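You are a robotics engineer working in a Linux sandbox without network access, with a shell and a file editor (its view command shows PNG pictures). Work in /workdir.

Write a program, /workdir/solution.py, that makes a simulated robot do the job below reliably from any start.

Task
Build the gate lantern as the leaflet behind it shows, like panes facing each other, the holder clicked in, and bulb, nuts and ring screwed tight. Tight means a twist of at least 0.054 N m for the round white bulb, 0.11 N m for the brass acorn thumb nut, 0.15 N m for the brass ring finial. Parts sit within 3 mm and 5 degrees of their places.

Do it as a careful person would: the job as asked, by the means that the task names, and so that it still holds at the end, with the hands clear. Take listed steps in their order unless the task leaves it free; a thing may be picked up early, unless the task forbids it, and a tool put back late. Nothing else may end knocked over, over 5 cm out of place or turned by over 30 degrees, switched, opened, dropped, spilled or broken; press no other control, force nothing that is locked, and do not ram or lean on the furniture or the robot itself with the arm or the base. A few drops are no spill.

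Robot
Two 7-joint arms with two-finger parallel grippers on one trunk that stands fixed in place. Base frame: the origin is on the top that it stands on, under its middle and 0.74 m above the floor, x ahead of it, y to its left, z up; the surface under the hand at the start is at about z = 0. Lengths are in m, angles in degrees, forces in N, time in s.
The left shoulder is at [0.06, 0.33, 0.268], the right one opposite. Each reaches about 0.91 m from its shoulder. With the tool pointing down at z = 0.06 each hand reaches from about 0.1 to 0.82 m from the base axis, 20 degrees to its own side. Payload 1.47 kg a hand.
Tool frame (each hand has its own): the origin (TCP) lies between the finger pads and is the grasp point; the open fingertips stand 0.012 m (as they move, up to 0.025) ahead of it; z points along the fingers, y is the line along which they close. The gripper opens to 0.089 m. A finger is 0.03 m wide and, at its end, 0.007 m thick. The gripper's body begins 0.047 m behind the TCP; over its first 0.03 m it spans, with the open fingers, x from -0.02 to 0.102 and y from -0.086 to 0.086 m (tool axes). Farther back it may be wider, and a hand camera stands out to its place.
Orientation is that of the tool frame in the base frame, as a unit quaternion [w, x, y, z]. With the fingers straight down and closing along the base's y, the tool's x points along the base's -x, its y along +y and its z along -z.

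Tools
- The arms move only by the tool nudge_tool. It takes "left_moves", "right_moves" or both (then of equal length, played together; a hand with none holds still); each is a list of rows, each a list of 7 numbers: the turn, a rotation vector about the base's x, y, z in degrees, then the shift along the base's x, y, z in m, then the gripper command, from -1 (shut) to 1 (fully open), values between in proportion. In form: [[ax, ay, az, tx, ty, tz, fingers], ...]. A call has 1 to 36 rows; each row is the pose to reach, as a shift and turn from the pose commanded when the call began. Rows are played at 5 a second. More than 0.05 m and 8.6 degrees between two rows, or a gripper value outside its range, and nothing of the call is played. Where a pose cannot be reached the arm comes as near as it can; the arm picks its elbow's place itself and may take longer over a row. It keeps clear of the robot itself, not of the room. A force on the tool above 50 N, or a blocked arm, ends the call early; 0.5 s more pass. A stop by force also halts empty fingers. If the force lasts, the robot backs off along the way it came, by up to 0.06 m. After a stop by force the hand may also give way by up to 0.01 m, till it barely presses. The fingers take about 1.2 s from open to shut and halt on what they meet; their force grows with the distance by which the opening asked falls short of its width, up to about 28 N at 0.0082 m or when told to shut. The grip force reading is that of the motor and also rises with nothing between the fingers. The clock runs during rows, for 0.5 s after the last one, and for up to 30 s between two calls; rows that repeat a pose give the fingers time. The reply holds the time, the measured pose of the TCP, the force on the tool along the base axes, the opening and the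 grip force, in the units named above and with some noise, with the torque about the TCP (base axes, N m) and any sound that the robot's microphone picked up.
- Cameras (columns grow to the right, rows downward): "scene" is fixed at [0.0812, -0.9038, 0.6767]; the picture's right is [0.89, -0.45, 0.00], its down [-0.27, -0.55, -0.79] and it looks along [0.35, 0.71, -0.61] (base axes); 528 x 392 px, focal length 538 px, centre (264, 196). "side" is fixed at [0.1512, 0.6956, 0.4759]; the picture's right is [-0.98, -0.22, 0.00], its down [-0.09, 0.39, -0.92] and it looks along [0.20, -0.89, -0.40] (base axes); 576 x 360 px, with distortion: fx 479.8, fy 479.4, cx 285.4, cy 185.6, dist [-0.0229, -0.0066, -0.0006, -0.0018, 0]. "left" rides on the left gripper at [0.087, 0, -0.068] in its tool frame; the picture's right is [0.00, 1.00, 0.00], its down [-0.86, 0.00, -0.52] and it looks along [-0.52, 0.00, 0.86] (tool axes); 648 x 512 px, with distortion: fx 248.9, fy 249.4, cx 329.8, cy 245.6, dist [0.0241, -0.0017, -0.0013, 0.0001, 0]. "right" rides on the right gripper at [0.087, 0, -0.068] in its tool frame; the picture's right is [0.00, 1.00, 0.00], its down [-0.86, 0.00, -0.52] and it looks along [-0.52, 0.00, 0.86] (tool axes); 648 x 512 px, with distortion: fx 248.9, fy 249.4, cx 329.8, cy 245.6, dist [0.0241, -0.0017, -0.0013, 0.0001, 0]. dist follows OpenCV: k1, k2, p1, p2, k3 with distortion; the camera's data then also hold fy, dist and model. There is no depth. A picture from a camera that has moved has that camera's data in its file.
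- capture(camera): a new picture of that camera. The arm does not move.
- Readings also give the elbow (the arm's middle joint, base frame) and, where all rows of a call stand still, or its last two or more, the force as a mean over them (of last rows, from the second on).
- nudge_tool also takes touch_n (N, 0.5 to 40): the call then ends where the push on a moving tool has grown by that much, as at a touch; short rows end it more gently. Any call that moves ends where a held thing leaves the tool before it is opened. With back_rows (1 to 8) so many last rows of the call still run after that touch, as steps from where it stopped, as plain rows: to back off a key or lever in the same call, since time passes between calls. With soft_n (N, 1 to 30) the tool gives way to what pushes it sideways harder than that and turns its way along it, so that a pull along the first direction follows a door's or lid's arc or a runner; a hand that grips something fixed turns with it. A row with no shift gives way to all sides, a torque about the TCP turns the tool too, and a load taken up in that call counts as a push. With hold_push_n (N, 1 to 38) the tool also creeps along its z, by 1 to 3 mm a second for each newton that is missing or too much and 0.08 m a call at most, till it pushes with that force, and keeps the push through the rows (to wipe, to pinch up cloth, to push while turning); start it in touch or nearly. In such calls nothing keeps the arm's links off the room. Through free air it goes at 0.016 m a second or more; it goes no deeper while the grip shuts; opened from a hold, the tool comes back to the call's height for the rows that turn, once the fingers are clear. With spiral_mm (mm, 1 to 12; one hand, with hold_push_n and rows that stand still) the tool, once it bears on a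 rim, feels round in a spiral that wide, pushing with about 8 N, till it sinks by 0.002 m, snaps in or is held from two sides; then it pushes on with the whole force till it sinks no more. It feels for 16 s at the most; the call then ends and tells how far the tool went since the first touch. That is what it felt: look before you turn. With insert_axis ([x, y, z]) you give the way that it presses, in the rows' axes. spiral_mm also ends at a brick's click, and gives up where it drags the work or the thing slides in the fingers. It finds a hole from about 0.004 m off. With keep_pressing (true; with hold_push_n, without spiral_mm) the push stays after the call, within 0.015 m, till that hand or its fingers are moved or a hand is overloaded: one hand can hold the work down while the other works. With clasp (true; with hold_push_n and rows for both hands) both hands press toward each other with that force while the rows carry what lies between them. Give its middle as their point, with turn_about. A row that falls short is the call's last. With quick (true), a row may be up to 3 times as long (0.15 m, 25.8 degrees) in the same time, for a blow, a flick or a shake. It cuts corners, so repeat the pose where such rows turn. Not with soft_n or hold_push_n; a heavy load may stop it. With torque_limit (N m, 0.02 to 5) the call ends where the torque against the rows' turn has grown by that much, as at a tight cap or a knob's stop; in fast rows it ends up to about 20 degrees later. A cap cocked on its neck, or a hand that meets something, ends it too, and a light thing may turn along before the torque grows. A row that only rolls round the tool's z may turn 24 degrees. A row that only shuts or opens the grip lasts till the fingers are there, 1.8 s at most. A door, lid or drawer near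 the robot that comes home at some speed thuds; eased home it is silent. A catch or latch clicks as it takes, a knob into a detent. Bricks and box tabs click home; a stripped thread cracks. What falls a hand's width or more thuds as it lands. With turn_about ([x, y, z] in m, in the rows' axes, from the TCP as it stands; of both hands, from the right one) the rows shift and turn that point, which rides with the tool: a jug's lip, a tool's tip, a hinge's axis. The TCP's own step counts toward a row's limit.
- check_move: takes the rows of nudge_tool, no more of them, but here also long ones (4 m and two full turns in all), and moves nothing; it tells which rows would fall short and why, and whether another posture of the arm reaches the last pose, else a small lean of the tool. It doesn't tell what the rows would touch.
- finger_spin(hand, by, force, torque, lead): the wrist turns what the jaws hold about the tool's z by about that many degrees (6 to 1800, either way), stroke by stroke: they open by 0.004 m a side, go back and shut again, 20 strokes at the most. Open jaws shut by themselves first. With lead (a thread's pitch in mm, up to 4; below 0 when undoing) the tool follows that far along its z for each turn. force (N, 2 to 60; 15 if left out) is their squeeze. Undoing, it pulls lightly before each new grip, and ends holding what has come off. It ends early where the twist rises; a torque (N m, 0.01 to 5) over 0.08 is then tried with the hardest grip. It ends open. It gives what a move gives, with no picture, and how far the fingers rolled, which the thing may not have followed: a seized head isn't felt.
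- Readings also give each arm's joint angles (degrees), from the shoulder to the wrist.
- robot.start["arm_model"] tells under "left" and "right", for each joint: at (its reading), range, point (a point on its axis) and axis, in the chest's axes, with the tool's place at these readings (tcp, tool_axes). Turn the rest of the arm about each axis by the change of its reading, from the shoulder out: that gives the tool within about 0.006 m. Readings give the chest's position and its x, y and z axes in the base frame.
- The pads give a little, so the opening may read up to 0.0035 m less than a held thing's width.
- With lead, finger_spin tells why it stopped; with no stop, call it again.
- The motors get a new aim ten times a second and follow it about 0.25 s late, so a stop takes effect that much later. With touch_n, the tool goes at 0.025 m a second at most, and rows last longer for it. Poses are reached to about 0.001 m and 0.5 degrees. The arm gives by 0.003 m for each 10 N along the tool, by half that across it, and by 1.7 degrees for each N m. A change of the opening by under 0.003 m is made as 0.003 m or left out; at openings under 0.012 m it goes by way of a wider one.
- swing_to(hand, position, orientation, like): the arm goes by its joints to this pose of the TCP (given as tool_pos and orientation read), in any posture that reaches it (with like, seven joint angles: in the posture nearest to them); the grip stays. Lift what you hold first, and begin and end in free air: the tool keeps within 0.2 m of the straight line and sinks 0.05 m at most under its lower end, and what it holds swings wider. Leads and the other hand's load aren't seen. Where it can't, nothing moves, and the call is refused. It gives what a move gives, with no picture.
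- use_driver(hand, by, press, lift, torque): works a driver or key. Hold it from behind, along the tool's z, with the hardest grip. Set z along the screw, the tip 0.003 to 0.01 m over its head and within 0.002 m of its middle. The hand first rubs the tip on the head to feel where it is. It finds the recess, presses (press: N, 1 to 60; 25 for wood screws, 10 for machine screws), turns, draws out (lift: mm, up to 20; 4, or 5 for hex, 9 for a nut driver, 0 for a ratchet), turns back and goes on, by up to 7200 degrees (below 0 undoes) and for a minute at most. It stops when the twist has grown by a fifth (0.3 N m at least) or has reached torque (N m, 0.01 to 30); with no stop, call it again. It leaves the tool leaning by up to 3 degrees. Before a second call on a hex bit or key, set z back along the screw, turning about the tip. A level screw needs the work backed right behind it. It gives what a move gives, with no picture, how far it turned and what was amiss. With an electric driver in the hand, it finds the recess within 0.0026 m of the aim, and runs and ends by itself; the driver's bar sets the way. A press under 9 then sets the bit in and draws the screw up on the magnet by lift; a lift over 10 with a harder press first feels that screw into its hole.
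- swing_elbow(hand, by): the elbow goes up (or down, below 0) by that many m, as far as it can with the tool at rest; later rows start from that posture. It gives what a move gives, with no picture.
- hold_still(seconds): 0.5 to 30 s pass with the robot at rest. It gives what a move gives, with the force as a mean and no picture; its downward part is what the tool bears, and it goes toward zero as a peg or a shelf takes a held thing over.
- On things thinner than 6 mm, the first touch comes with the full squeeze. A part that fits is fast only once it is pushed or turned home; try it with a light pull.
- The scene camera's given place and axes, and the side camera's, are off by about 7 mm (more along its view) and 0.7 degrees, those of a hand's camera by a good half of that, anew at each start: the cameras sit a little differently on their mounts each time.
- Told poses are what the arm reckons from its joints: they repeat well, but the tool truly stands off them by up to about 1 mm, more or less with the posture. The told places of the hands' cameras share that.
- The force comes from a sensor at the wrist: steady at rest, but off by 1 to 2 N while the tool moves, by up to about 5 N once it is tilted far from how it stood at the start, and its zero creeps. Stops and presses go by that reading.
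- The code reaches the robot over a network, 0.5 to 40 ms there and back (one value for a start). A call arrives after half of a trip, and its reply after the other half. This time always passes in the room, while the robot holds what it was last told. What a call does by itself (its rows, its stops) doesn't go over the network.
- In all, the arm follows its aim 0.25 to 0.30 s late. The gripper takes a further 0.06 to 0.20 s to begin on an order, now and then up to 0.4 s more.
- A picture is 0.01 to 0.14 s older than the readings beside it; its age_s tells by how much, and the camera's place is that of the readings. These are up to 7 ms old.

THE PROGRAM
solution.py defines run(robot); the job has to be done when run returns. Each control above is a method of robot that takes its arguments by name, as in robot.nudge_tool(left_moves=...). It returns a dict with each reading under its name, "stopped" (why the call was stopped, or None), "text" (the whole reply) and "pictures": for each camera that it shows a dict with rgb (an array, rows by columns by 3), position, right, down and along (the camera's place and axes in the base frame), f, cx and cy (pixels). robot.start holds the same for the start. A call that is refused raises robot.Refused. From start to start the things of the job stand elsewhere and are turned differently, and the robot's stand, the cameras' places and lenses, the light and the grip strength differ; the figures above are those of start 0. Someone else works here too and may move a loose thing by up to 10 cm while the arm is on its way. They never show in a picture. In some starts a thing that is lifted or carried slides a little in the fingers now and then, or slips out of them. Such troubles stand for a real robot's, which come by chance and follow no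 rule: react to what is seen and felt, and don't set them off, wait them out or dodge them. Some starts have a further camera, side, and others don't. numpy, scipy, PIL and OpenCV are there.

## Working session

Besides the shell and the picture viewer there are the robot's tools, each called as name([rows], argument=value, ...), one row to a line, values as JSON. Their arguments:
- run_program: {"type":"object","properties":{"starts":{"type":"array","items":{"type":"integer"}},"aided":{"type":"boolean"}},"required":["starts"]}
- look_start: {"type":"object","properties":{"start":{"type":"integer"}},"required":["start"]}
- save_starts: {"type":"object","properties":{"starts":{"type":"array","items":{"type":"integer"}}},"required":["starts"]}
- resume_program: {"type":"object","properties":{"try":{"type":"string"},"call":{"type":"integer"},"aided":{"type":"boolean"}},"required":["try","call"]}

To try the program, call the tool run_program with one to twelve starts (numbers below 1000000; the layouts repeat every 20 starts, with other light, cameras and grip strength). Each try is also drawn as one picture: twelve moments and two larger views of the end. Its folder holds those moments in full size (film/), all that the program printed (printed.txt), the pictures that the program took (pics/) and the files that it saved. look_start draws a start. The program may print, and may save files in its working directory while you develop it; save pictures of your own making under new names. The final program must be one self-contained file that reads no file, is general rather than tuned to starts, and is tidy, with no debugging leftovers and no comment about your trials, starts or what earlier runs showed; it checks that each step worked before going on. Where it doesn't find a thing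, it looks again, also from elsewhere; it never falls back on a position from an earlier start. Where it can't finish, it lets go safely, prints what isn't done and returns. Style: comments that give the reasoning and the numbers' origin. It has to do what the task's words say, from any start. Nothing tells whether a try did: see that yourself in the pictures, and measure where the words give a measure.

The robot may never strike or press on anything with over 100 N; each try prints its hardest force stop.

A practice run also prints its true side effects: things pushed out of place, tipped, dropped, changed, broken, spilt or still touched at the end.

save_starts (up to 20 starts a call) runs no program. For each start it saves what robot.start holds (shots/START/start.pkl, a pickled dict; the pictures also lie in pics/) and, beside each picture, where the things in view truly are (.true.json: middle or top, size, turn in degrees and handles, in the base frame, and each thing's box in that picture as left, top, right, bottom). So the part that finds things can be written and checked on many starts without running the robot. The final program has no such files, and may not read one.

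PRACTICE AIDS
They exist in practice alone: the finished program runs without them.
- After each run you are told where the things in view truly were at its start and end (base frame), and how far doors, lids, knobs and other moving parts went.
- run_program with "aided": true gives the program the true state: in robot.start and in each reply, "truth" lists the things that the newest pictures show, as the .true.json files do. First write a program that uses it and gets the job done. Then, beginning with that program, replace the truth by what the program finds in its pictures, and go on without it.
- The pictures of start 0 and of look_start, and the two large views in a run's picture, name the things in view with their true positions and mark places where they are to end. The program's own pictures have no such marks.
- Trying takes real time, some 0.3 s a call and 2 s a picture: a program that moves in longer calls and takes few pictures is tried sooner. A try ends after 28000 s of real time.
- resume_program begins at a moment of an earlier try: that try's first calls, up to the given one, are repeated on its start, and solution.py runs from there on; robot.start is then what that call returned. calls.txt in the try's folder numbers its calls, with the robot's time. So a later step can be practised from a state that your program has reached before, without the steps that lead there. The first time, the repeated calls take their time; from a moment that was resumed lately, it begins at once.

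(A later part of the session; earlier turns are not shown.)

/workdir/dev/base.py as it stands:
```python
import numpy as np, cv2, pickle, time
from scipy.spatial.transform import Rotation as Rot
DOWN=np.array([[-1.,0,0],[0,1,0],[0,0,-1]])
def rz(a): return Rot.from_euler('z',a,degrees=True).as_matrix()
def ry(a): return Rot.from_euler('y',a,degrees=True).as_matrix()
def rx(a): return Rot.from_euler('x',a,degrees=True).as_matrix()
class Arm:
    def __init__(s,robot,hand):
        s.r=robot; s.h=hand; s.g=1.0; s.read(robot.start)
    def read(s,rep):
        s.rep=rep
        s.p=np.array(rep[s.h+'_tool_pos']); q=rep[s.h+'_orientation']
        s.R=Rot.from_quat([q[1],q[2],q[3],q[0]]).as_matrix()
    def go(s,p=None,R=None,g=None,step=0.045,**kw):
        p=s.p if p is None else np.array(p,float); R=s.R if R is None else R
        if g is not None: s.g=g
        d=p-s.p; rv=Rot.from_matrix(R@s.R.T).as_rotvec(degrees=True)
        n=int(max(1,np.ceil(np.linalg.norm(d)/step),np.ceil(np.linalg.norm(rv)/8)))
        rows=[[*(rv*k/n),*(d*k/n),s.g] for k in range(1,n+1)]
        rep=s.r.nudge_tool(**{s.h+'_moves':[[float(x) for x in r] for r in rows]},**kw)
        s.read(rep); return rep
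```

View /workdir/v/a.png

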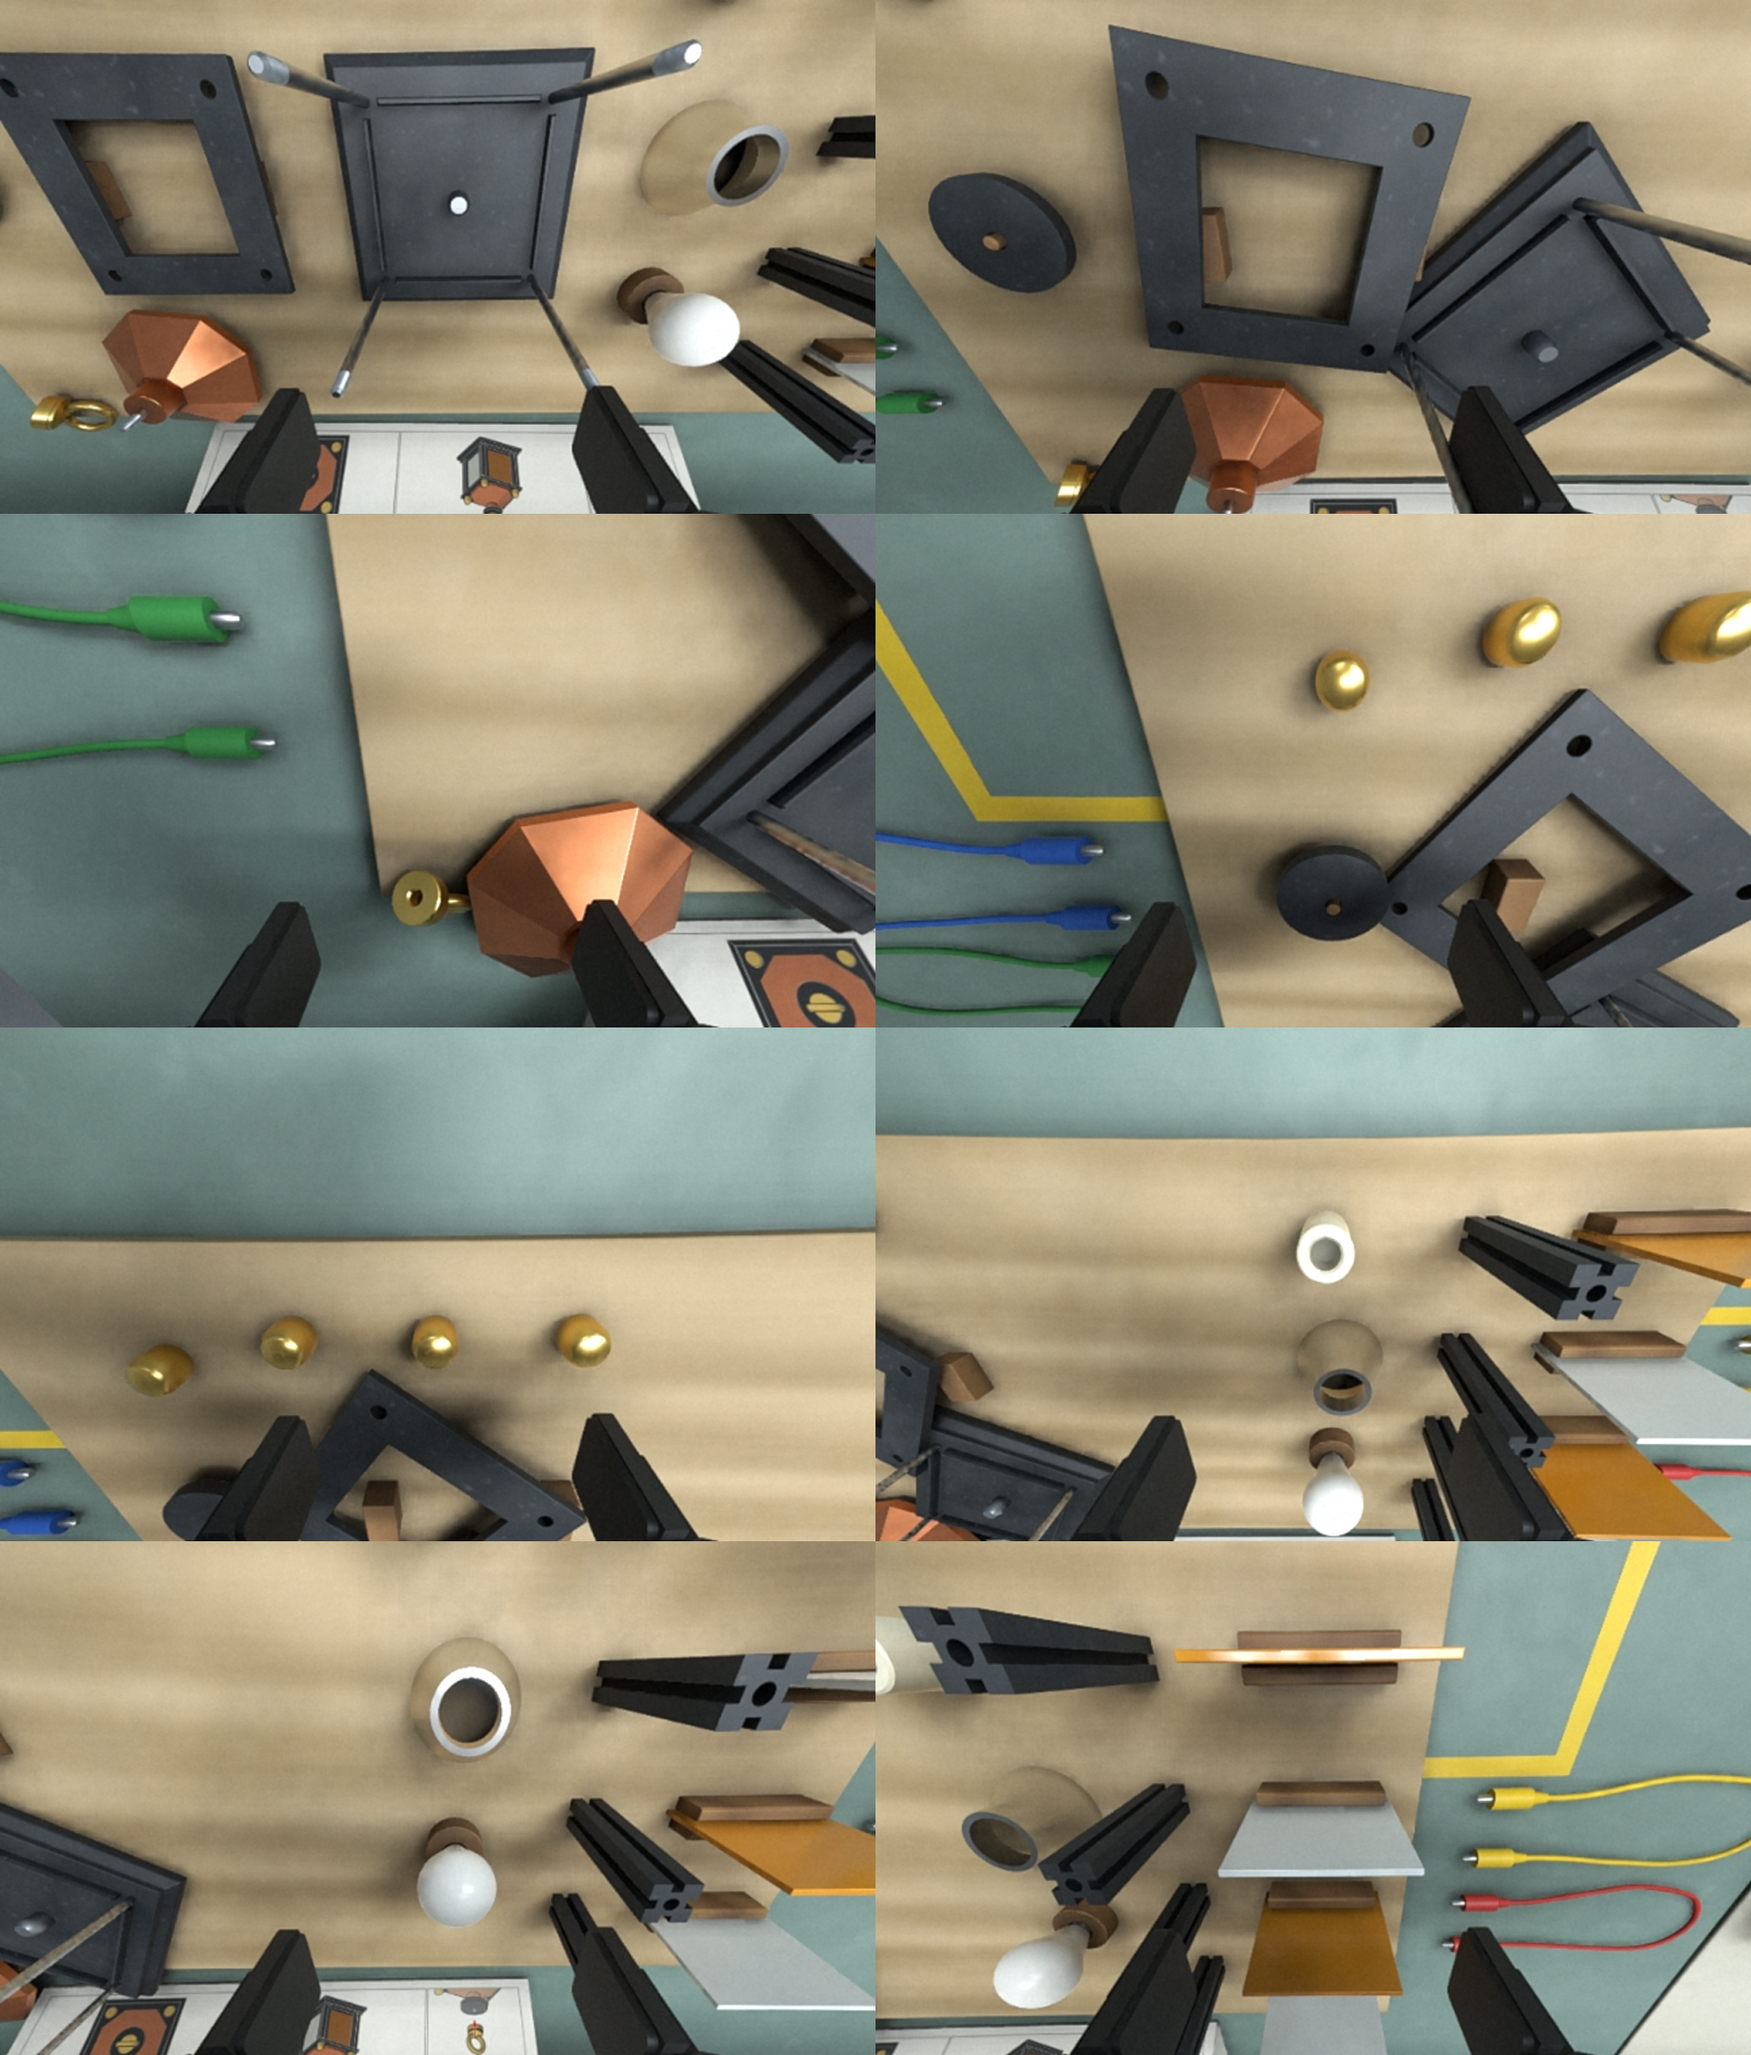

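```bash
cd /workdir; cat dev/base.py > solution.py; cat >> solution.py <<'E'
def run(robot):
    R=Arm(robot,'right'); L=Arm(robot,'left')
    shots=[]
    def snap(a,tag):
        a.read(robot.hold_still(seconds=0.5))
        c=robot.capture(camera=a.h); shots.append(dict(pic=c['pictures'][a.h],p=a.p,R=a.R,hand=a.h,tag=tag,w=a.rep[a.h+'_opening'],q=a.rep[a.h+'_joint angles']))
    def ang(a,T): return Rot.from_matrix(a.R@T.T).as_rotvec(degrees=True).round(2)
    L.go([0.35,0.35,0.33])
    def visit(a,p,T,tag):
        a.go(p,T); e0=((a.p-p)*1000).round(1)
        snap(a,tag); print(tag,p,e0,((a.p-p)*1000).round(1),ang(a,T),np.round(a.rep[a.h+'_joint angles']),a.rep[a.h+'_wrist_force'],a.rep['stopped'])
    for y in (0,-60,-120,-180,-240): visit(R,[0.345,-0.16,0.2],rz(y)@DOWN,'base')
    for y in (-180,-90,0): visit(R,[0.345,-0.16,0.16],rz(y)@DOWN,'base')
    visit(R,[0.345,-0.16,0.2],ry(-30)@DOWN,'base')
    visit(R,[0.345,-0.25,0.2],DOWN,'base')
    for y in (0,-90,-180): visit(R,[0.345,-0.33,0.11],rz(y)@DOWN,'frame')
    for y in (-90,0): visit(R,[0.47,-0.37,0.11],rz(y)@DOWN,'roof')
    visit(R,[0.47,-0.46,0.07],DOWN,'ring')
    visit(R,[0.48,-0.48,0.05],DOWN,'ring')
    R.go([0.45,-0.48,0.1],DOWN)
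    visit(R,[0.34,-0.45,0.06],DOWN,'disc')
    visit(R,[0.25,-0.39,0.06],DOWN,'nut')
    visit(R,[0.25,-0.39,0.06],rz(-90)@DOWN,'nut')
    R.go([0.3,-0.39,0.3],DOWN)
    for y in (0,60,120,180,240): 
        if y==0: L.go([0.345,-0.05,0.25],DOWN); R.go([0.25,-0.55,0.3])
        visit(L,[0.345,-0.16,0.2],rz(y)@DOWN,'base')
    L.go([0.345,-0.1,0.2],rz(120)@DOWN)
    for y in (90,0): visit(L,[0.335,-0.02,0.16],rz(y)@DOWN,'refl')
    visit(L,[0.26,-0.03,0.14],DOWN,'holder')
    visit(L,[0.43,-0.03,0.14],DOWN,'bulb')
    for y in (0,90,180): visit(L,[0.325,0.055,0.135],rz(y)@DOWN,'post')
    for y in (180,90,0): visit(L,[0.325,0.145,0.135],rz(y)@DOWN,'pane')
    L.go([0.2,0.1,0.2],DOWN)
    visit(L,[0.2,-0.03,0.14],ry(-45)@DOWN,'side')
    visit(L,[0.2,-0.16,0.12],ry(-50)@DOWN,'side')
    L.go([0.3,0.0,0.3],DOWN)
    # gripper of the left hand seen by the right camera
    L.go([0.35,0.1,0.3],DOWN)
    R.go([0.35,-0.3,0.36],rz(-90)@DOWN)
    pickle.dump(shots,open('explore.pkl','wb'))
E
```

```text
(no output)
```

run_program(starts=[0])

```text
start 0: the program ran to its end; ended at 136 s after 121 calls; force stops 0; side effects: none; picture: runs/004_start0/film.png
truly, at the start (base frame, m): silver cone reflector middle [0.335, -0.02, 0.032], turned -90.0 degrees; grooved corner post middle [0.255, 0.055, 0.06], turned -90.0 degrees; amber pane middle [0.255, 0.145, 0.056], turned -90.0 degrees; grooved corner post middle [0.325, 0.055, 0.06], turned -90.0 degrees; opal pane middle [0.325, 0.145, 0.056], turned -90.0 degrees; grooved corner post middle [0.395, 0.055, 0.06], turned -90.0 degrees; amber pane middle [0.395, 0.145, 0.056], turned -90.0 degrees; grooved corner post middle [0.465, 0.055, 0.06], turned -90.0 degrees; opal pane middle [0.465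, 0.145, 0.056], turned -90.0 degrees; square top frame middle [0.345, -0.32, 0.031], turned -90.0 degrees; copper lantern roof middle [0.474, -0.364, 0.047], turned -96.0 degrees; black rain disc middle [0.34, -0.445, 0.027], turned -90.0 degrees; ivory lamp holder middle [0.255, -0.03, 0.035], turned -90.0 degrees; round white bulb middle [0.415, -0.025, 0.049], turned -90.0 degrees; brass acorn thumb nut middle [0.245, -0.28, 0.021], turned -90.0 degrees; brass acorn thumb nut middle [0.245, -0.335, 0.021], turned -90.0 degrees
truly, at the end (base frame, m): silver cone reflector middle [0.335, -0.02, 0.032], turned -90.0 degrees; grooved corner post middle [0.255, 0.055, 0.06], turned -90.0 degrees; amber pane middle [0.255, 0.145, 0.056], turned -90.0 degrees; grooved corner post middle [0.325, 0.055, 0.06], turned -90.0 degrees; opal pane middle [0.325, 0.145, 0.056], turned -90.0 degrees; grooved corner post middle [0.395, 0.055, 0.06], turned -90.0 degrees; amber pane middle [0.395, 0.145, 0.056], turned -90.0 degrees; grooved corner post middle [0.465, 0.055, 0.06], turned -90.0 degrees; opal pane middle [0.465, 0.145, 0.056], turned -90.0 degrees; square top frame middle [0.345, -0.32, 0.031], turned -90.0 degrees; copper lantern roof middle [0.472, -0.458, 0.047], turned -96.0 degrees; black rain disc middle [0.34, -0.445, 0.027], turned -90.0 degrees; ivory lamp holder middle [0.255, -0.03, 0.035], turned -90.0 degrees; round white bulb middle [0.415, -0.025, 0.049], turned -90.0 degrees; brass acorn thumb nut middle [0.245, -0.28, 0.021], turned -90.0 degrees; brass acorn thumb nut middle [0.245, -0.335, 0.021], turned -90.0 degrees
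25, -0.39, 0.06] [-0.9  0.4  0.3] [-0.7  0.5  0.3] [-0.16 -0.   -0.16] [ 17. -54. -53. 179. -52.  55. -74.] [-0.1, 0.2, 0.0] None
base [0.345, -0.16, 0.2] [-1.2  0.   0. ] [-0.9  0.5  0.3] [0.   0.   0.11] [  69.   20.  -11.   96.    4.   64. -123.] [0.1, 0.2, -0.1] None
base [0.345, -0.16, 0.2] [ 0.3 -1.4  0. ] [ 0.1 -1.6  0. ] [-0.1  -0.06 -0.25] [ 76.  21. -19.  96.   8.  65. -65.] [0.1, 0.2, -0.1] None
base [0.345, -0.16, 0.2] [-0.1  0.2 -0.4] [ 0.   0.1 -0.5] [-0.06 -0.1  -0.  ] [ 81.  22. -25.  96.  10.  65.  -7.] [0.2, 0.2, 0.0] None
base [0.345, -0.16, 0.2] [0.  0.3 0. ] [0.  0.3 0. ] [-0.23  0.34 -0.11] [ 89.  23. -35.  96.  15.  66.  50.] [0.2, 0.4, -0.3] None
base [0.345, -0.16, 0.2] [-0.3 -0.3  0.4] [ 0.  -0.4  0.6] [ 0.21 -0.14  0.16] [ 97.  26. -45.  95.  20.  67. 107.] [0.3, 0.3, -0.2] None
refl [0.335, -0.02, 0.16] [-0.4  1.1 -0.1] [-0.3  0.6  0.1] [-0.08  0.08  0.  ] [ 83.   0. -31. 129.   0.  51. -38.] [0.4, 0.2, 0.0] None
refl [0.335, -0.02, 0.16] [ 0.5  0.1 -0.1] [ 0.5 -0.2 -0.1] [0.   0.11 0.23] [  78.    0.  -27.  128.    0.   51. -128.] [0.2, 0.4, -0.1] None
holder [0.26, -0.03, 0.14] [-0.4  0.4  0.3] [0.  0.3 0. ] [ 0.   -0.34 -0.46] [  82.   -4.  -21.  137.   -2.   47. -118.] [0.0, 0.4, -0.1] None
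bulb [0.43, -0.03, 0.14] [ 0.2 -0.6 -0.6] [ 0.2 -0.3 -0.2] [0.11 0.11 0.11] [  68.   16.  -25.  114.    8.   52. -142.] [0.1, 0.2, -0.1] None
post [0.325, 0.055, 0.135] [-0.6  0.1 -0.4] [ 0.  -0.3 -0.5] [ 0.   -0.11  0.11] [  70.  -10.  -23.  143.   -5.   46. -130.] [0.3, 0.1, -0.3] None
post [0.325, 0.055, 0.135] [-0.4  0.2  0.4] [0.1 0.3 0.4] [-0.08 -0.24  0.16] [ 63. -10. -17. 143.  -4.  46. -41.] [0.3, 0.0, -0.2] None
post [0.325, 0.055, 0.135] [0.  0.1 0. ] [0.  0.1 0. ] [ 0.11 -0.   -0.34] [ 53.  -9.  -7. 143.  -2.  46.  47.] [0.3, 0.3, -0.3] None
pane [0.325, 0.145, 0.135] [-0.8  0.2  0.4] [-0.6  0.   0.4] [-0.34  0.11  0.11] [ 51. -22. -16. 154.  -8.  47.  41.] [0.4, 0.1, -0.4] None
pane [0.325, 0.145, 0.135] [ 0.2  0.  -0.3] [ 0.3 -0.1 -0.3] [-0.16  0.    0.16] [ 65. -24. -31. 154. -16.  48. -43.] [0.3, 0.2, -0.3] None
pane [0.325, 0.145, 0.135] [-0.1  0.1  0.1] [0.  0.2 0.2] [-0.11  0.23 -0.11] [  83.  -30.  -48.  153.  -28.   52. -123.] [0.3, 0.2, -0.2] None
side [0.2, -0.03, 0.14] [ 0.9 -0.2  0.3] [ 0.8 -0.4  0.4] [-0.04  0.33  0.11] [ 83.  -6.   6. 146. -57.  56. -50.] [0.3, 0.3, -0.1] None
side [0.2, -0.16, 0.12] [-0.1 -0.5  0.2] [ 0.   0.4 -0.6] [ 0.41 -0.05 -0.06] [ 88.  20.   5. 118. -61.  64. -48.] [0.4, 0.3, -0.1] None
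```

```bash
cd /workdir; cp runs/004_start0/explore.pkl dev/ex0.pkl; grep -v '^ ' runs/004_start0/printed.txt | head -20 | cut -c1-150; python3 - <<'E'
import pickle, cv2, numpy as np
S=pickle.load(open('dev/ex0.pkl','rb'))
def up(i,fx=2): 
    im=S[i]['pic']['rgb'][:380,:,::-1].copy(); cv2.putText(im,f"{i} {S[i]['tag']}",(5,20),0,0.7,(0,0,255),2); return cv2.resize(im,None,fx=fx,fy=fx,interpolation=cv2.INTER_AREA)
print(len(S))
idx=[7,8,9,10,11,12,13,14,15,16,17,18,28,35,36]
cv2.imwrite('v/a.png',np.vstack([np.hstack([up(idx[3*i+j],0.9) for j in range(3)]) for i in range(5)]))
E
```

```text
base [0.345, -0.16, 0.2] [-0.1 -0.5  0.4] [-0.3 -0.6  0.2] [ 0.11 -0.11  0.11] [  62.  -29.  -29.  146.  -16.   61. -136.] [0.1, -0.3, 0.2] None
base [0.345, -0.16, 0.2] [ 0.1  0.4 -0.3] [-0.1  0.6 -0.3] [ 0.06  0.1  -0.1 ] [ 50. -27. -18. 146.  -9.  60. -81.] [-0.1, -0.2, 0.0] None
base [0.345, -0.16, 0.2] [0.3 0.  0.1] [0.3 0.  0. ] [0.1  0.06 0.1 ] [ 40. -26.  -8. 146.  -4.  59. -26.] [0.1, 0.2, 0.0] None
base [0.345, -0.16, 0.2] [-0.6 -0.4 -0.4] [ 0.1 -0.3 -0.2] [ 0.23 -0.11 -0.23] [ 28. -26.   3. 146.   2.  59.  30.] [0.2, -0.1, 0.3] None
base [0.345, -0.16, 0.2] [0.  0.2 0.3] [0. 0. 0.] [0.07 0.35 0.16] [ 18. -26.  11. 146.   6.  60.  86.] [0.0, -0.4, 0.1] None
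base [0.345, -0.16, 0.16] [0.2 0.3 0.3] [0.2 0.3 0.4] [ 0.34 -0.11  0.11] [ 28. -22.   3. 150.   2.  51.  29.] [-0.2, 0.1, -0.4] None
base [0.345, -0.16, 0.16] [-0.1  0.2  0. ] [-0.3 -0.2  0. ] [ 0.   -0.16 -0.4 ] [ 43. -22. -12. 150.  -6.  52. -54.] [0.4, 0.0, -0.1] None
base [0.345, -0.16, 0.16] [-0.1 -0.3  0.3] [-0.1 -0.3  0.3] [ 0.11 -0.11  0.34] [  60.  -25.  -28.  150.  -14.   53. -138.] [-0.4, 0.0, -0.3] None
base [0.345, -0.16, 0.2] [-0.1  0.  -0.5] [ 0.  -0.1 -0.3] [0.11 0.34 0.03] [  47.  -44.   -8.  166.  -39.   40. -114.] [-0.1, 0.1, -0.4] None
base [0.345, -0.25, 0.2] [-0.1  0.3 -0.3] [ 0.2  0.5 -0.2] [-0.23 -0.34 -0.11] [  51.  -40.  -32.  151.  -22.   66. -144.] [0.0, 0.1, 0.0] None
frame [0.345, -0.33, 0.11] [-0.2  0.2  0.3] [-0.3  0.2  0.3] [-0.11  0.23 -0.11] [  43.  -35.  -46.  161.  -33.   50. -155.] [0.0, -0.1, 0.2] None
frame [0.345, -0.33, 0.11] [ 0.  -0.4 -0.2] [ 0.5 -0.6  0.1] [-0.08 -0.4   0.4 ] [ 27. -29. -30. 163. -20.  45. -75.] [0.1, -0.1, 0.2] None
frame [0.345, -0.33, 0.11] [-0.2  0.3 -0.4] [-0.2  0.3 -0.3] [ 0.11  0.   -0.11] [ 10. -26. -11. 163.  -7.  43.   5.] [0.0, 0.1, 0.1] None
roof [0.47, -0.37, 0.11] [0.  0.1 0.5] [-0.2  0.1  0.5] [ 0.08  0.08 -0.16] [ 21.  -0. -27. 139.  -0.  42. -95.] [0.0, 0.1, 0.1] None
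roof [0.47, -0.37, 0.11] [ 0.2 -0.4 -0.1] [ 0.1  0.1 -0.4] [ 0.11 -0.11  0.23] [  87.  -48.  -86.  134.  -56.   64. -145.] [0.0, -0.1, 0.0] None
ring [0.47, -0.46, 0.07] [-0.5 -0.6  1.8] [0.1 0.  2.5] [ 0.34 -0.34 -0.11] [  82.  -52.  -95.  132.  -62.   62. -155.] [-2.0, 0.2, 6.8] None
ring [0.48, -0.48, 0.05] [4.5 3.6 8.4] [4.4 4.4 7.8] [ 0.34 -0.92  0.46] [  86.  -53. -100.  128.  -64.   61. -156.] [0.0, 7.3, 21.1] None
disc [0.34, -0.45, 0.06] [0.2 0.8 0.1] [0.1 0.6 0. ] [0.11 0.23 0.23] [  51.  -53.  -81.  156.  -66.   60. -156.] [0.0, 0.1, -0.1] None
nut [0.25, -0.39, 0.06] [ 0.  -0.2  0.1] [ 0.5 -0.6  0.4] [ 0.   -0.23  0.11] [  27.  -66.  -65.  177.  -64.   67. -157.] [0.0, -0.3, 0.2] None
nut [0.25, -0.39, 0.06] [-0.9  0.4  0.3] [-0.7  0.5  0.3] [-0.16 -0.   -0.16] [ 17. -54. -53. 179. -52.  55. -74.] [-0.1, 0.2, 0.0] None
37
```

View /workdir/v/a.png

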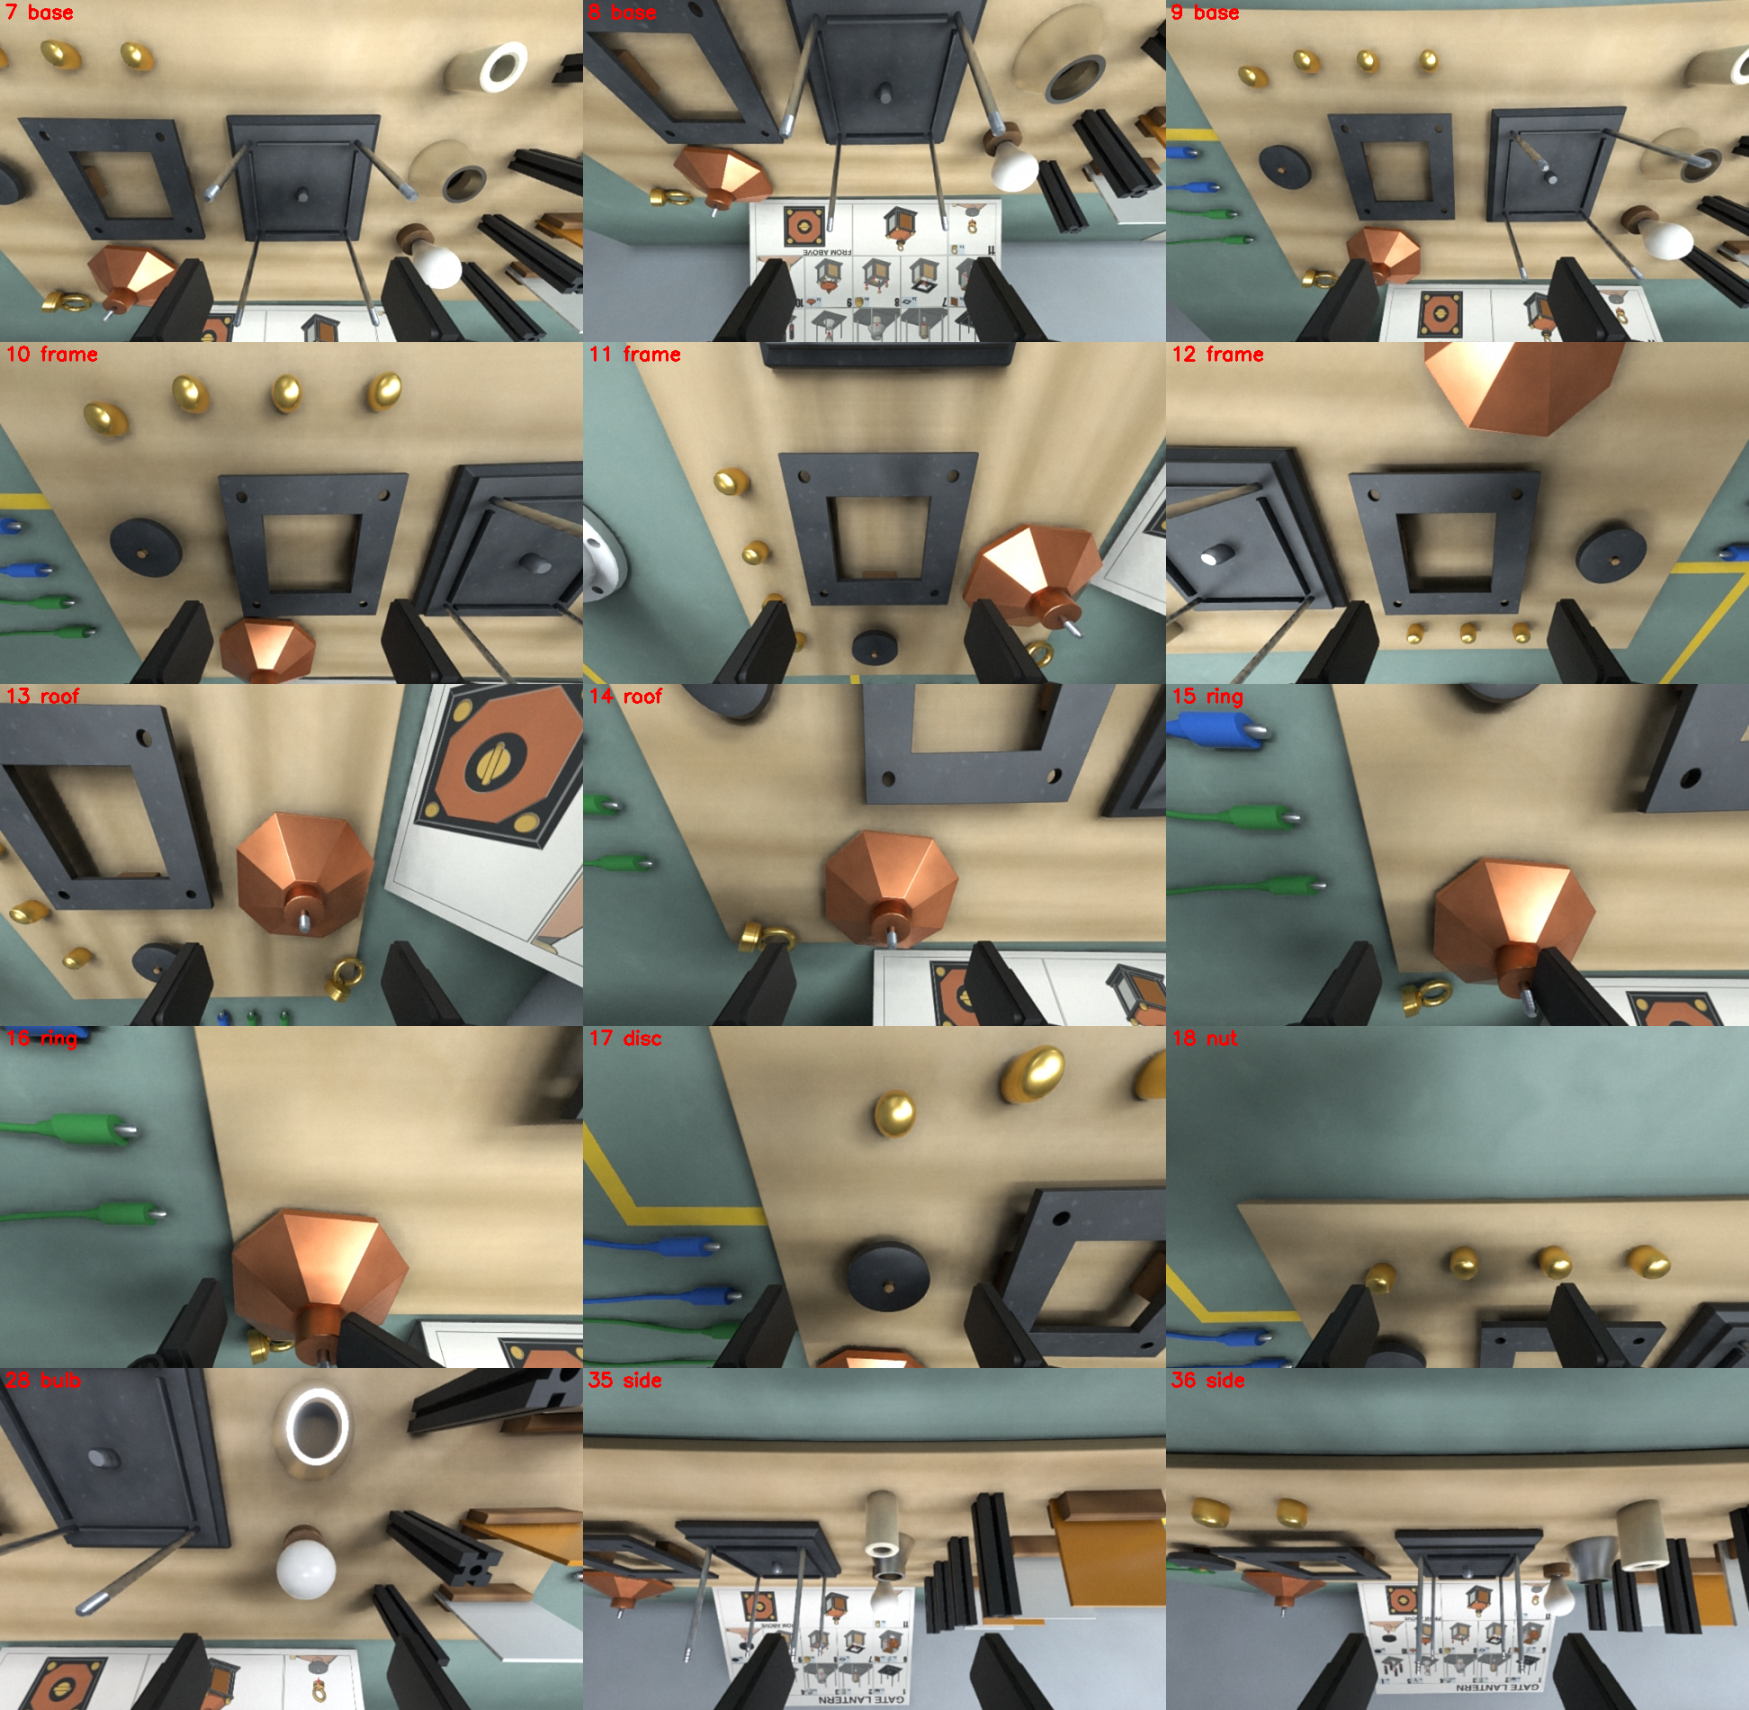

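```bash
cd /workdir; mkdir -p src; cat > src/10_geometry.py <<'E'
import itertools

import cv2
import numpy as np
from scipy import ndimage
from scipy.spatial.transform import Rotation

MM = 0.001
X, Y, Z = np.eye(3)


# ---------------------------------------------------------------- poses

def turn(axis, degrees):
    return Rotation.from_rotvec(np.asarray(axis, float) * degrees, degrees=True).as_matrix()


def pose(p=(0, 0, 0), R=np.eye(3)):
    T = np.eye(4)
    T[:3, :3], T[:3, 3] = R, p
    return T


def inv(T):
    return pose(-T[:3, :3].T @ T[:3, 3], T[:3, :3].T)


def apply(T, points):
    return np.asarray(points, float) @ T[:3, :3].T + T[:3, 3]


def shifted(T, d):
    return pose(T[:3, 3] + d, T[:3, :3])


def unit(v):
    v = np.asarray(v, float)
    return v / np.maximum(np.linalg.norm(v, axis=-1, keepdims=True), 1e-12)


def rotvec(R):
    return Rotation.from_matrix(R).as_rotvec(degrees=True)


def wrap(angle, period=360):
    return (angle + period / 2) % period - period / 2


def heading(v):
    return float(np.degrees(np.arctan2(v[1], v[0])))


def angle_between(a, b):
    return float(np.degrees(np.arccos(np.clip(unit(a) @ unit(b), -1, 1))))


def swing(a, b):
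    """The smallest rotation that takes direction a to direction b."""
    return turn(unit(np.cross(a, b)), angle_between(a, b))


# ---------------------------------------------------------------- shapes

class Mesh:
    """Edges (two ends and the two faces' normals) and triangles of a solid."""

    def __init__(self, ends, normals, tris, tri_normals):
        self.ends, self.normals, self.tris, self.tri_normals = ends, normals, tris, tri_normals
        # Faces that meet at over 35 degrees show a line even where both are in view.
        self.crease = (normals[:, 0] * normals[:, 1]).sum(1) < np.cos(np.radians(35))

    def __add__(self, other):
        return Mesh(*(np.concatenate(pair) for pair in zip(self.arrays(), other.arrays())))

    def arrays(self):
        return self.ends, self.normals, self.tris, self.tri_normals

    def at(self, T):
        R = T[:3, :3]
        return Mesh(apply(T, self.ends), self.normals @ R.T, apply(T, self.tris), self.tri_normals @ R.T)


def loft(rings):
    """A skin over closed rings of points (mm), anticlockwise, listed from below round the outside."""
    p = np.asarray(rings, float) * MM
    q = np.roll(p, -1, axis=1)
    normal = unit(np.cross(q[1:] - p[:-1], p[1:] - q[:-1]))
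    for band in normal:
        if np.all(np.abs(band[:, 2]) > 0.9999):     # a flat cap, also over a grooved outline
            band[:] = Z * np.sign(band[:, 2].sum())
    ends = np.concatenate([np.stack([p[1:-1], q[1:-1]], 2), np.stack([q[:-1], q[1:]], 2)]).reshape(-1, 2, 3)
    sides = np.concatenate([np.stack([normal[:-1], normal[1:]], 2),
                            np.stack([normal, np.roll(normal, -1, axis=1)], 2)]).reshape(-1, 2, 3)
    tris = np.concatenate([np.stack([p[:-1], q[:-1], q[1:]], 2), np.stack([p[:-1], q[1:], p[1:]], 2)]).reshape(-1, 3, 3)
    real = np.linalg.norm(ends[:, 0] - ends[:, 1], axis=1) > 1e-7
    solid = np.linalg.norm(np.cross(tris[:, 1] - tris[:, 0], tris[:, 2] - tris[:, 0]), axis=1) > 1e-12
    return Mesh(ends[real], sides[real], tris[solid], np.tile(normal.reshape(-1, 3), (2, 1))[solid])


def lathe(profile, sides=32):
    """A solid from its (radius, height) outline in mm; with few sides the radius is that of the flats."""
    a = (np.arange(sides) + 0.5) * 2 * np.pi / sides
    k = 1 / np.cos(np.pi / sides) if sides <= 8 else 1 / np.cos(np.pi / sides) ** 0.5
    return loft([np.c_[k * r * np.cos(a), k * r * np.sin(a), np.full(sides, z)] for r, z in profile])


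def prism(outline, z0, z1):
    o = np.asarray(outline, float)
    mid = o * 0 + o.mean(0)
    return loft([np.c_[xy, np.full(len(o), z)] for xy, z in ((mid, z0), (o, z0), (o, z1), (mid, z1))])


def box(x0, x1, y0, y1, z0, z1):
    return prism([(x0, y0), (x1, y0), (x1, y1), (x0, y1)], z0, z1)


def bore(radius, z):
    """The mouth of a hole in a level face."""
    return lathe([(radius + 0.01, z), (radius, z), (radius, z - 0.01)], 20)


def fourfold(mesh):
    copies = [mesh.at(pose(R=turn(Z, a))) for a in (0, 90, 180, 270)]
    return sum(copies[1:], copies[0])
E
cat > src/30_vision.py <<'E'


# ---------------------------------------------------------------- pictures and edge fitting

class View:
    """A picture with its camera's pose (told pose times the mount's error, once that is known)."""

    def __init__(self, picture, mount=np.eye(4)):
        axes = np.array([picture['right'], picture['down'], picture['along']], float).T
        self.told = pose(picture['position'], Rotation.from_matrix(axes).as_matrix())
        self.T = self.told @ mount
        self.focal = np.array([picture['f'], picture.get('fy', picture['f'])], float)
        self.centre = np.array([picture['cx'], picture['cy']], float)
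        self.dist = np.asarray(picture.get('dist', np.zeros(5)), float)
        self.rgb = np.asarray(picture['rgb'], np.float32)
        self.smooth = cv2.GaussianBlur(self.rgb, (0, 0), 0.6)
        self.free = np.ones(self.rgb.shape[:2], bool)     # pixels that the own gripper does not cover

    @property
    def eye(self):
        return self.T[:3, 3]

    def project(self, points):
        """Pixel columns and rows; points behind the camera or far aside land outside the picture."""
        c = apply(inv(self.T), points)
        depth = np.maximum(c[..., 2], 1e-6)
        x, y = np.clip(c[..., 0] / depth, -2, 2), np.clip(c[..., 1] / depth, -2, 2)
        k1, k2, p1, p2, k3 = self.dist
        r2 = x * x + y * y
        k = 1 + r2 * (k1 + r2 * (k2 + r2 * k3))
        bent = np.stack([x * k + 2 * p1 * x * y + p2 * (r2 + 2 * x * x),
                         y * k + p1 * (r2 + 2 * y * y) + 2 * p2 * x * y], -1)
        return bent * self.focal + self.centre - PIXEL_ORIGIN

    def sees(self, uv, border=3):
        h, w = self.free.shape
        u, v = uv[..., 0], uv[..., 1]
        inside = (u > border) & (u < w - 1 - border) & (v > border) & (v < h - 1 - border)
        return inside & self.free[np.clip(v, 0, h - 1).round().astype(int), np.clip(u, 0, w - 1).round().astype(int)]

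    def hidden(self, points, mesh, slack=0.7 * MM):
        """Which points lie behind a face of the mesh."""
        towards = ((self.eye - mesh.tris[:, 0]) * mesh.tri_normals).sum(1) > 0
        tris = (mesh.tris[towards] - self.eye).astype(np.float32)
        ray = (points - self.eye).astype(np.float32)
        if not len(tris) or not len(ray):
            return np.zeros(len(ray), bool)
        # The ray's weights on the three corners: all positive inside, summing to over 1 behind.
        duals = np.cross(tris[:, [1, 2, 0]], tris[:, [2, 0, 1]])
        volume = (duals[:, 0] * tris[:, 0]).sum(1)
        duals /= np.where(np.abs(volume) < 1e-14, 1e-14, volume)[:, None, None]
        a, b, c = (ray @ duals[:, i].T for i in range(3))
        limit = 1 + slack / np.linalg.norm(ray, axis=1, keepdims=True)
        return ((a > 0) & (b > 0) & (c > 0) & (a + b + c > limit)).any(1)

    def outline(self, mesh, blockers=(), spacing=3.0):
        """Points on the mesh's visible lines, some pixels apart: places, line directions, edge, fraction."""
        a, b = mesh.ends[:, 0], mesh.ends[:, 1]
        facing = np.einsum('ijk,ik->ij', mesh.normals, self.eye - (a + b) / 2) > 0
        drawn = np.flatnonzero((facing[:, 0] != facing[:, 1]) | (facing[:, 0] & mesh.crease))
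        length = np.minimum(np.linalg.norm(self.project(a[drawn]) - self.project(b[drawn]), axis=1), 600) / spacing
        ends = np.cumsum(length)
        marks = np.arange(0.5, ends[-1], 1.0) if len(ends) else np.zeros(0)
        k = np.searchsorted(ends, marks)
        edge, t = drawn[k], 1 - (ends[k] - marks) / length[k]
        points = a[edge] + t[:, None] * (b - a)[edge]
        keep = self.sees(self.project(points))
        for solid in (mesh, *blockers):
            keep[keep] = ~self.hidden(points[keep], solid)
        return points[keep], unit(b - a)[edge[keep]], edge[keep], t[keep]

    def across(self, points, directions):
        """Pixels of the points, their lines' normals in the picture, and pixels gained along those per metre."""
        uv = self.project(points)
        along = unit(self.project(points + 1e-4 * directions) - uv)
        normal = along[:, ::-1] * [1, -1]
        rate = np.stack([((self.project(points + 1e-4 * e) - uv) * normal).sum(1) / 1e-4 for e in (X, Y, Z)], 1)
        return uv, normal, rate

    def edges_near(self, uv, normal, reach):
        """For each point the offset (pixels along its normal) and strength of the best colour step within reach."""
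        s = np.arange(-reach - 1.5, reach + 1.51, 0.5)
        line = uv[:, None] + s[None, :, None] * normal[:, None]
        tangent = (normal[:, ::-1] * [1, -1])[:, None]
        profile = sum(cv2.remap(self.smooth, (line + k * tangent).astype(np.float32), None, cv2.INTER_CUBIC,
                                borderMode=cv2.BORDER_REPLICATE) for k in (-1, 0, 1)) / 3
        step = np.linalg.norm(profile[:, 2:] - profile[:, :-2], axis=2)
        before, here, after = step[:, :-2], step[:, 1:-1], step[:, 2:]
        s = s[2:-2]
        merit = np.where((here >= before) & (here > after), np.sqrt(here) * np.exp(-0.7 * (s / reach) ** 2), 0)
        i = (np.arange(len(uv)), merit.argmax(1))
        bend = np.minimum(before[i] - 2 * here[i] + after[i], -1e-6)
        offset = s[i[1]] + np.clip(0.25 * (before[i] - after[i]) / bend, -0.25, 0.25)
        return offset, np.where(merit[i] > 0, here[i], 0)


PIXEL_ORIGIN = 0.5
E
cat > dev/lib.py <<'E'
import glob,pickle,json
import numpy as np, cv2
def load(upto='99'):
    ns={}
    src=''.join(open(f).read() for f in sorted(glob.glob('/workdir/src/*.py')) if f.split('/')[-1][:2]<=upto)
    exec(compile(src,'/workdir/solution.py','exec'),ns); return ns
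def overlay(view,items,scale=4,crop=None,pad=12,size=None):
    """items: list of meshes (world)"""
    pts=[]
    for m in items:
        P=view.outline(m,[o for o in items if o is not m],spacing=1.5)[0]
        pts.append(view.project(P))
    allp=np.concatenate(pts)
    h,w=view.rgb.shape[:2]
    if crop is None:
        if len(allp)==0: crop=(0,0,w,h)
        else: crop=(max(0,int(allp[:,0].min())-pad),max(0,int(allp[:,1].min())-pad),min(w,int(allp[:,0].max())+pad),min(h,int(allp[:,1].max())+pad))
    x0,y0,x1,y1=crop
    if size: scale=size/max(x1-x0,y1-y0)
    im=np.clip(255*(view.rgb[y0:y1,x0:x1,::-1]/255)**0.75,0,255).astype(np.uint8)
    im=cv2.resize(im,None,fx=scale,fy=scale,interpolation=cv2.INTER_CUBIC)
    for uv in allp:
        u,v=(uv-[x0,y0]+0.5)*scale-0.5
        cv2.circle(im,(int(round(u*16)),int(round(v*16))),12,(0,0,255) ,-1,cv2.LINE_AA,4)
    if size:
        out=np.zeros((size,size,3),np.uint8); out[:im.shape[0],:im.shape[1]]=im[:size,:size]; im=out
    return im
def grid(ims,cols):
    h=max(i.shape[0] for i in ims); w=max(i.shape[1] for i in ims)
    rows=(len(ims)+cols-1)//cols
    out=np.zeros((rows*h,cols*w,3),np.uint8)
    for k,i in enumerate(ims): out[k//cols*h:k//cols*h+i.shape[0],k%cols*w:k%cols*w+i.shape[1]]=i
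    return out
E
cat > dev/models.py <<'E'
from lib import *
globals().update(load('30'))
def m_base(d):
    plate=lathe([(0,0),(d['h1'],0),(d['h1'],d['z1']),(d['h2'],d['z1']),(d['h2'],d['z2']),(0,d['z2'])],4)
    rod=lathe([(d['rr'],d['z2']),(d['rr'],d['zr']),(0,d['zr'])],16).at(pose([d['a']*MM,d['a']*MM,0]))
    stub=lathe([(d['rs'],d['z2']),(d['rs'],d['zs']),(0,d['zs'])],20)
    return plate+fourfold(rod)+stub
def m_frame(d):
    return lathe([(d['i'],d['t']/2),(d['i'],0),(d['o'],0),(d['o'],d['t']),(d['i'],d['t']),(d['i'],d['t']/2)],4)+fourfold(bore(d['rh'],d['t']).at(pose([d['a']*MM,d['a']*MM,0])))
def m_post(d):
    h,g,b=d['h'],d['g'],d['b']
    side=np.array([(h,-h),(h,-g),(b,-g),(b,g),(h,g)])
    o=np.concatenate([side@turn(Z,a)[:2,:2].T for a in (0,90,180,270)])
    return prism(o,0,d['H'])+bore(d['rb'],d['H'])
def m_pane(d): return box(-d['w'],d['w'],-d['t'],d['t'],0,d['H'])
D=dict(base=dict(h1=63,z1=8,h2=58,z2=14,rr=2.5,zr=125,a=44,rs=4,zs=24),frame=dict(i=32,o=59,t=6,rh=3.5,a=44),
 post=dict(h=9,g=2.2,b=5,H=95,rb=3.2),pane=dict(w=39.5,t=1.5,H=88))
M=dict(base=m_base,frame=m_frame,post=m_post,pane=m_pane)
E
cd dev; cat > t1.py <<'E'
from models import *
S=pickle.load(open('ex0.pkl','rb'))
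ims=[]
for i in (0,2,7,8,20,36):
    v=View(S[i]['pic'])
    ims.append(overlay(v,[m_base(D['base']).at(pose([0.345,-0.16,0.012]))],size=640))
cv2.imwrite('../v/a.png',grid(ims,3))
E
python3 t1.py
```

```text
(no output)
```

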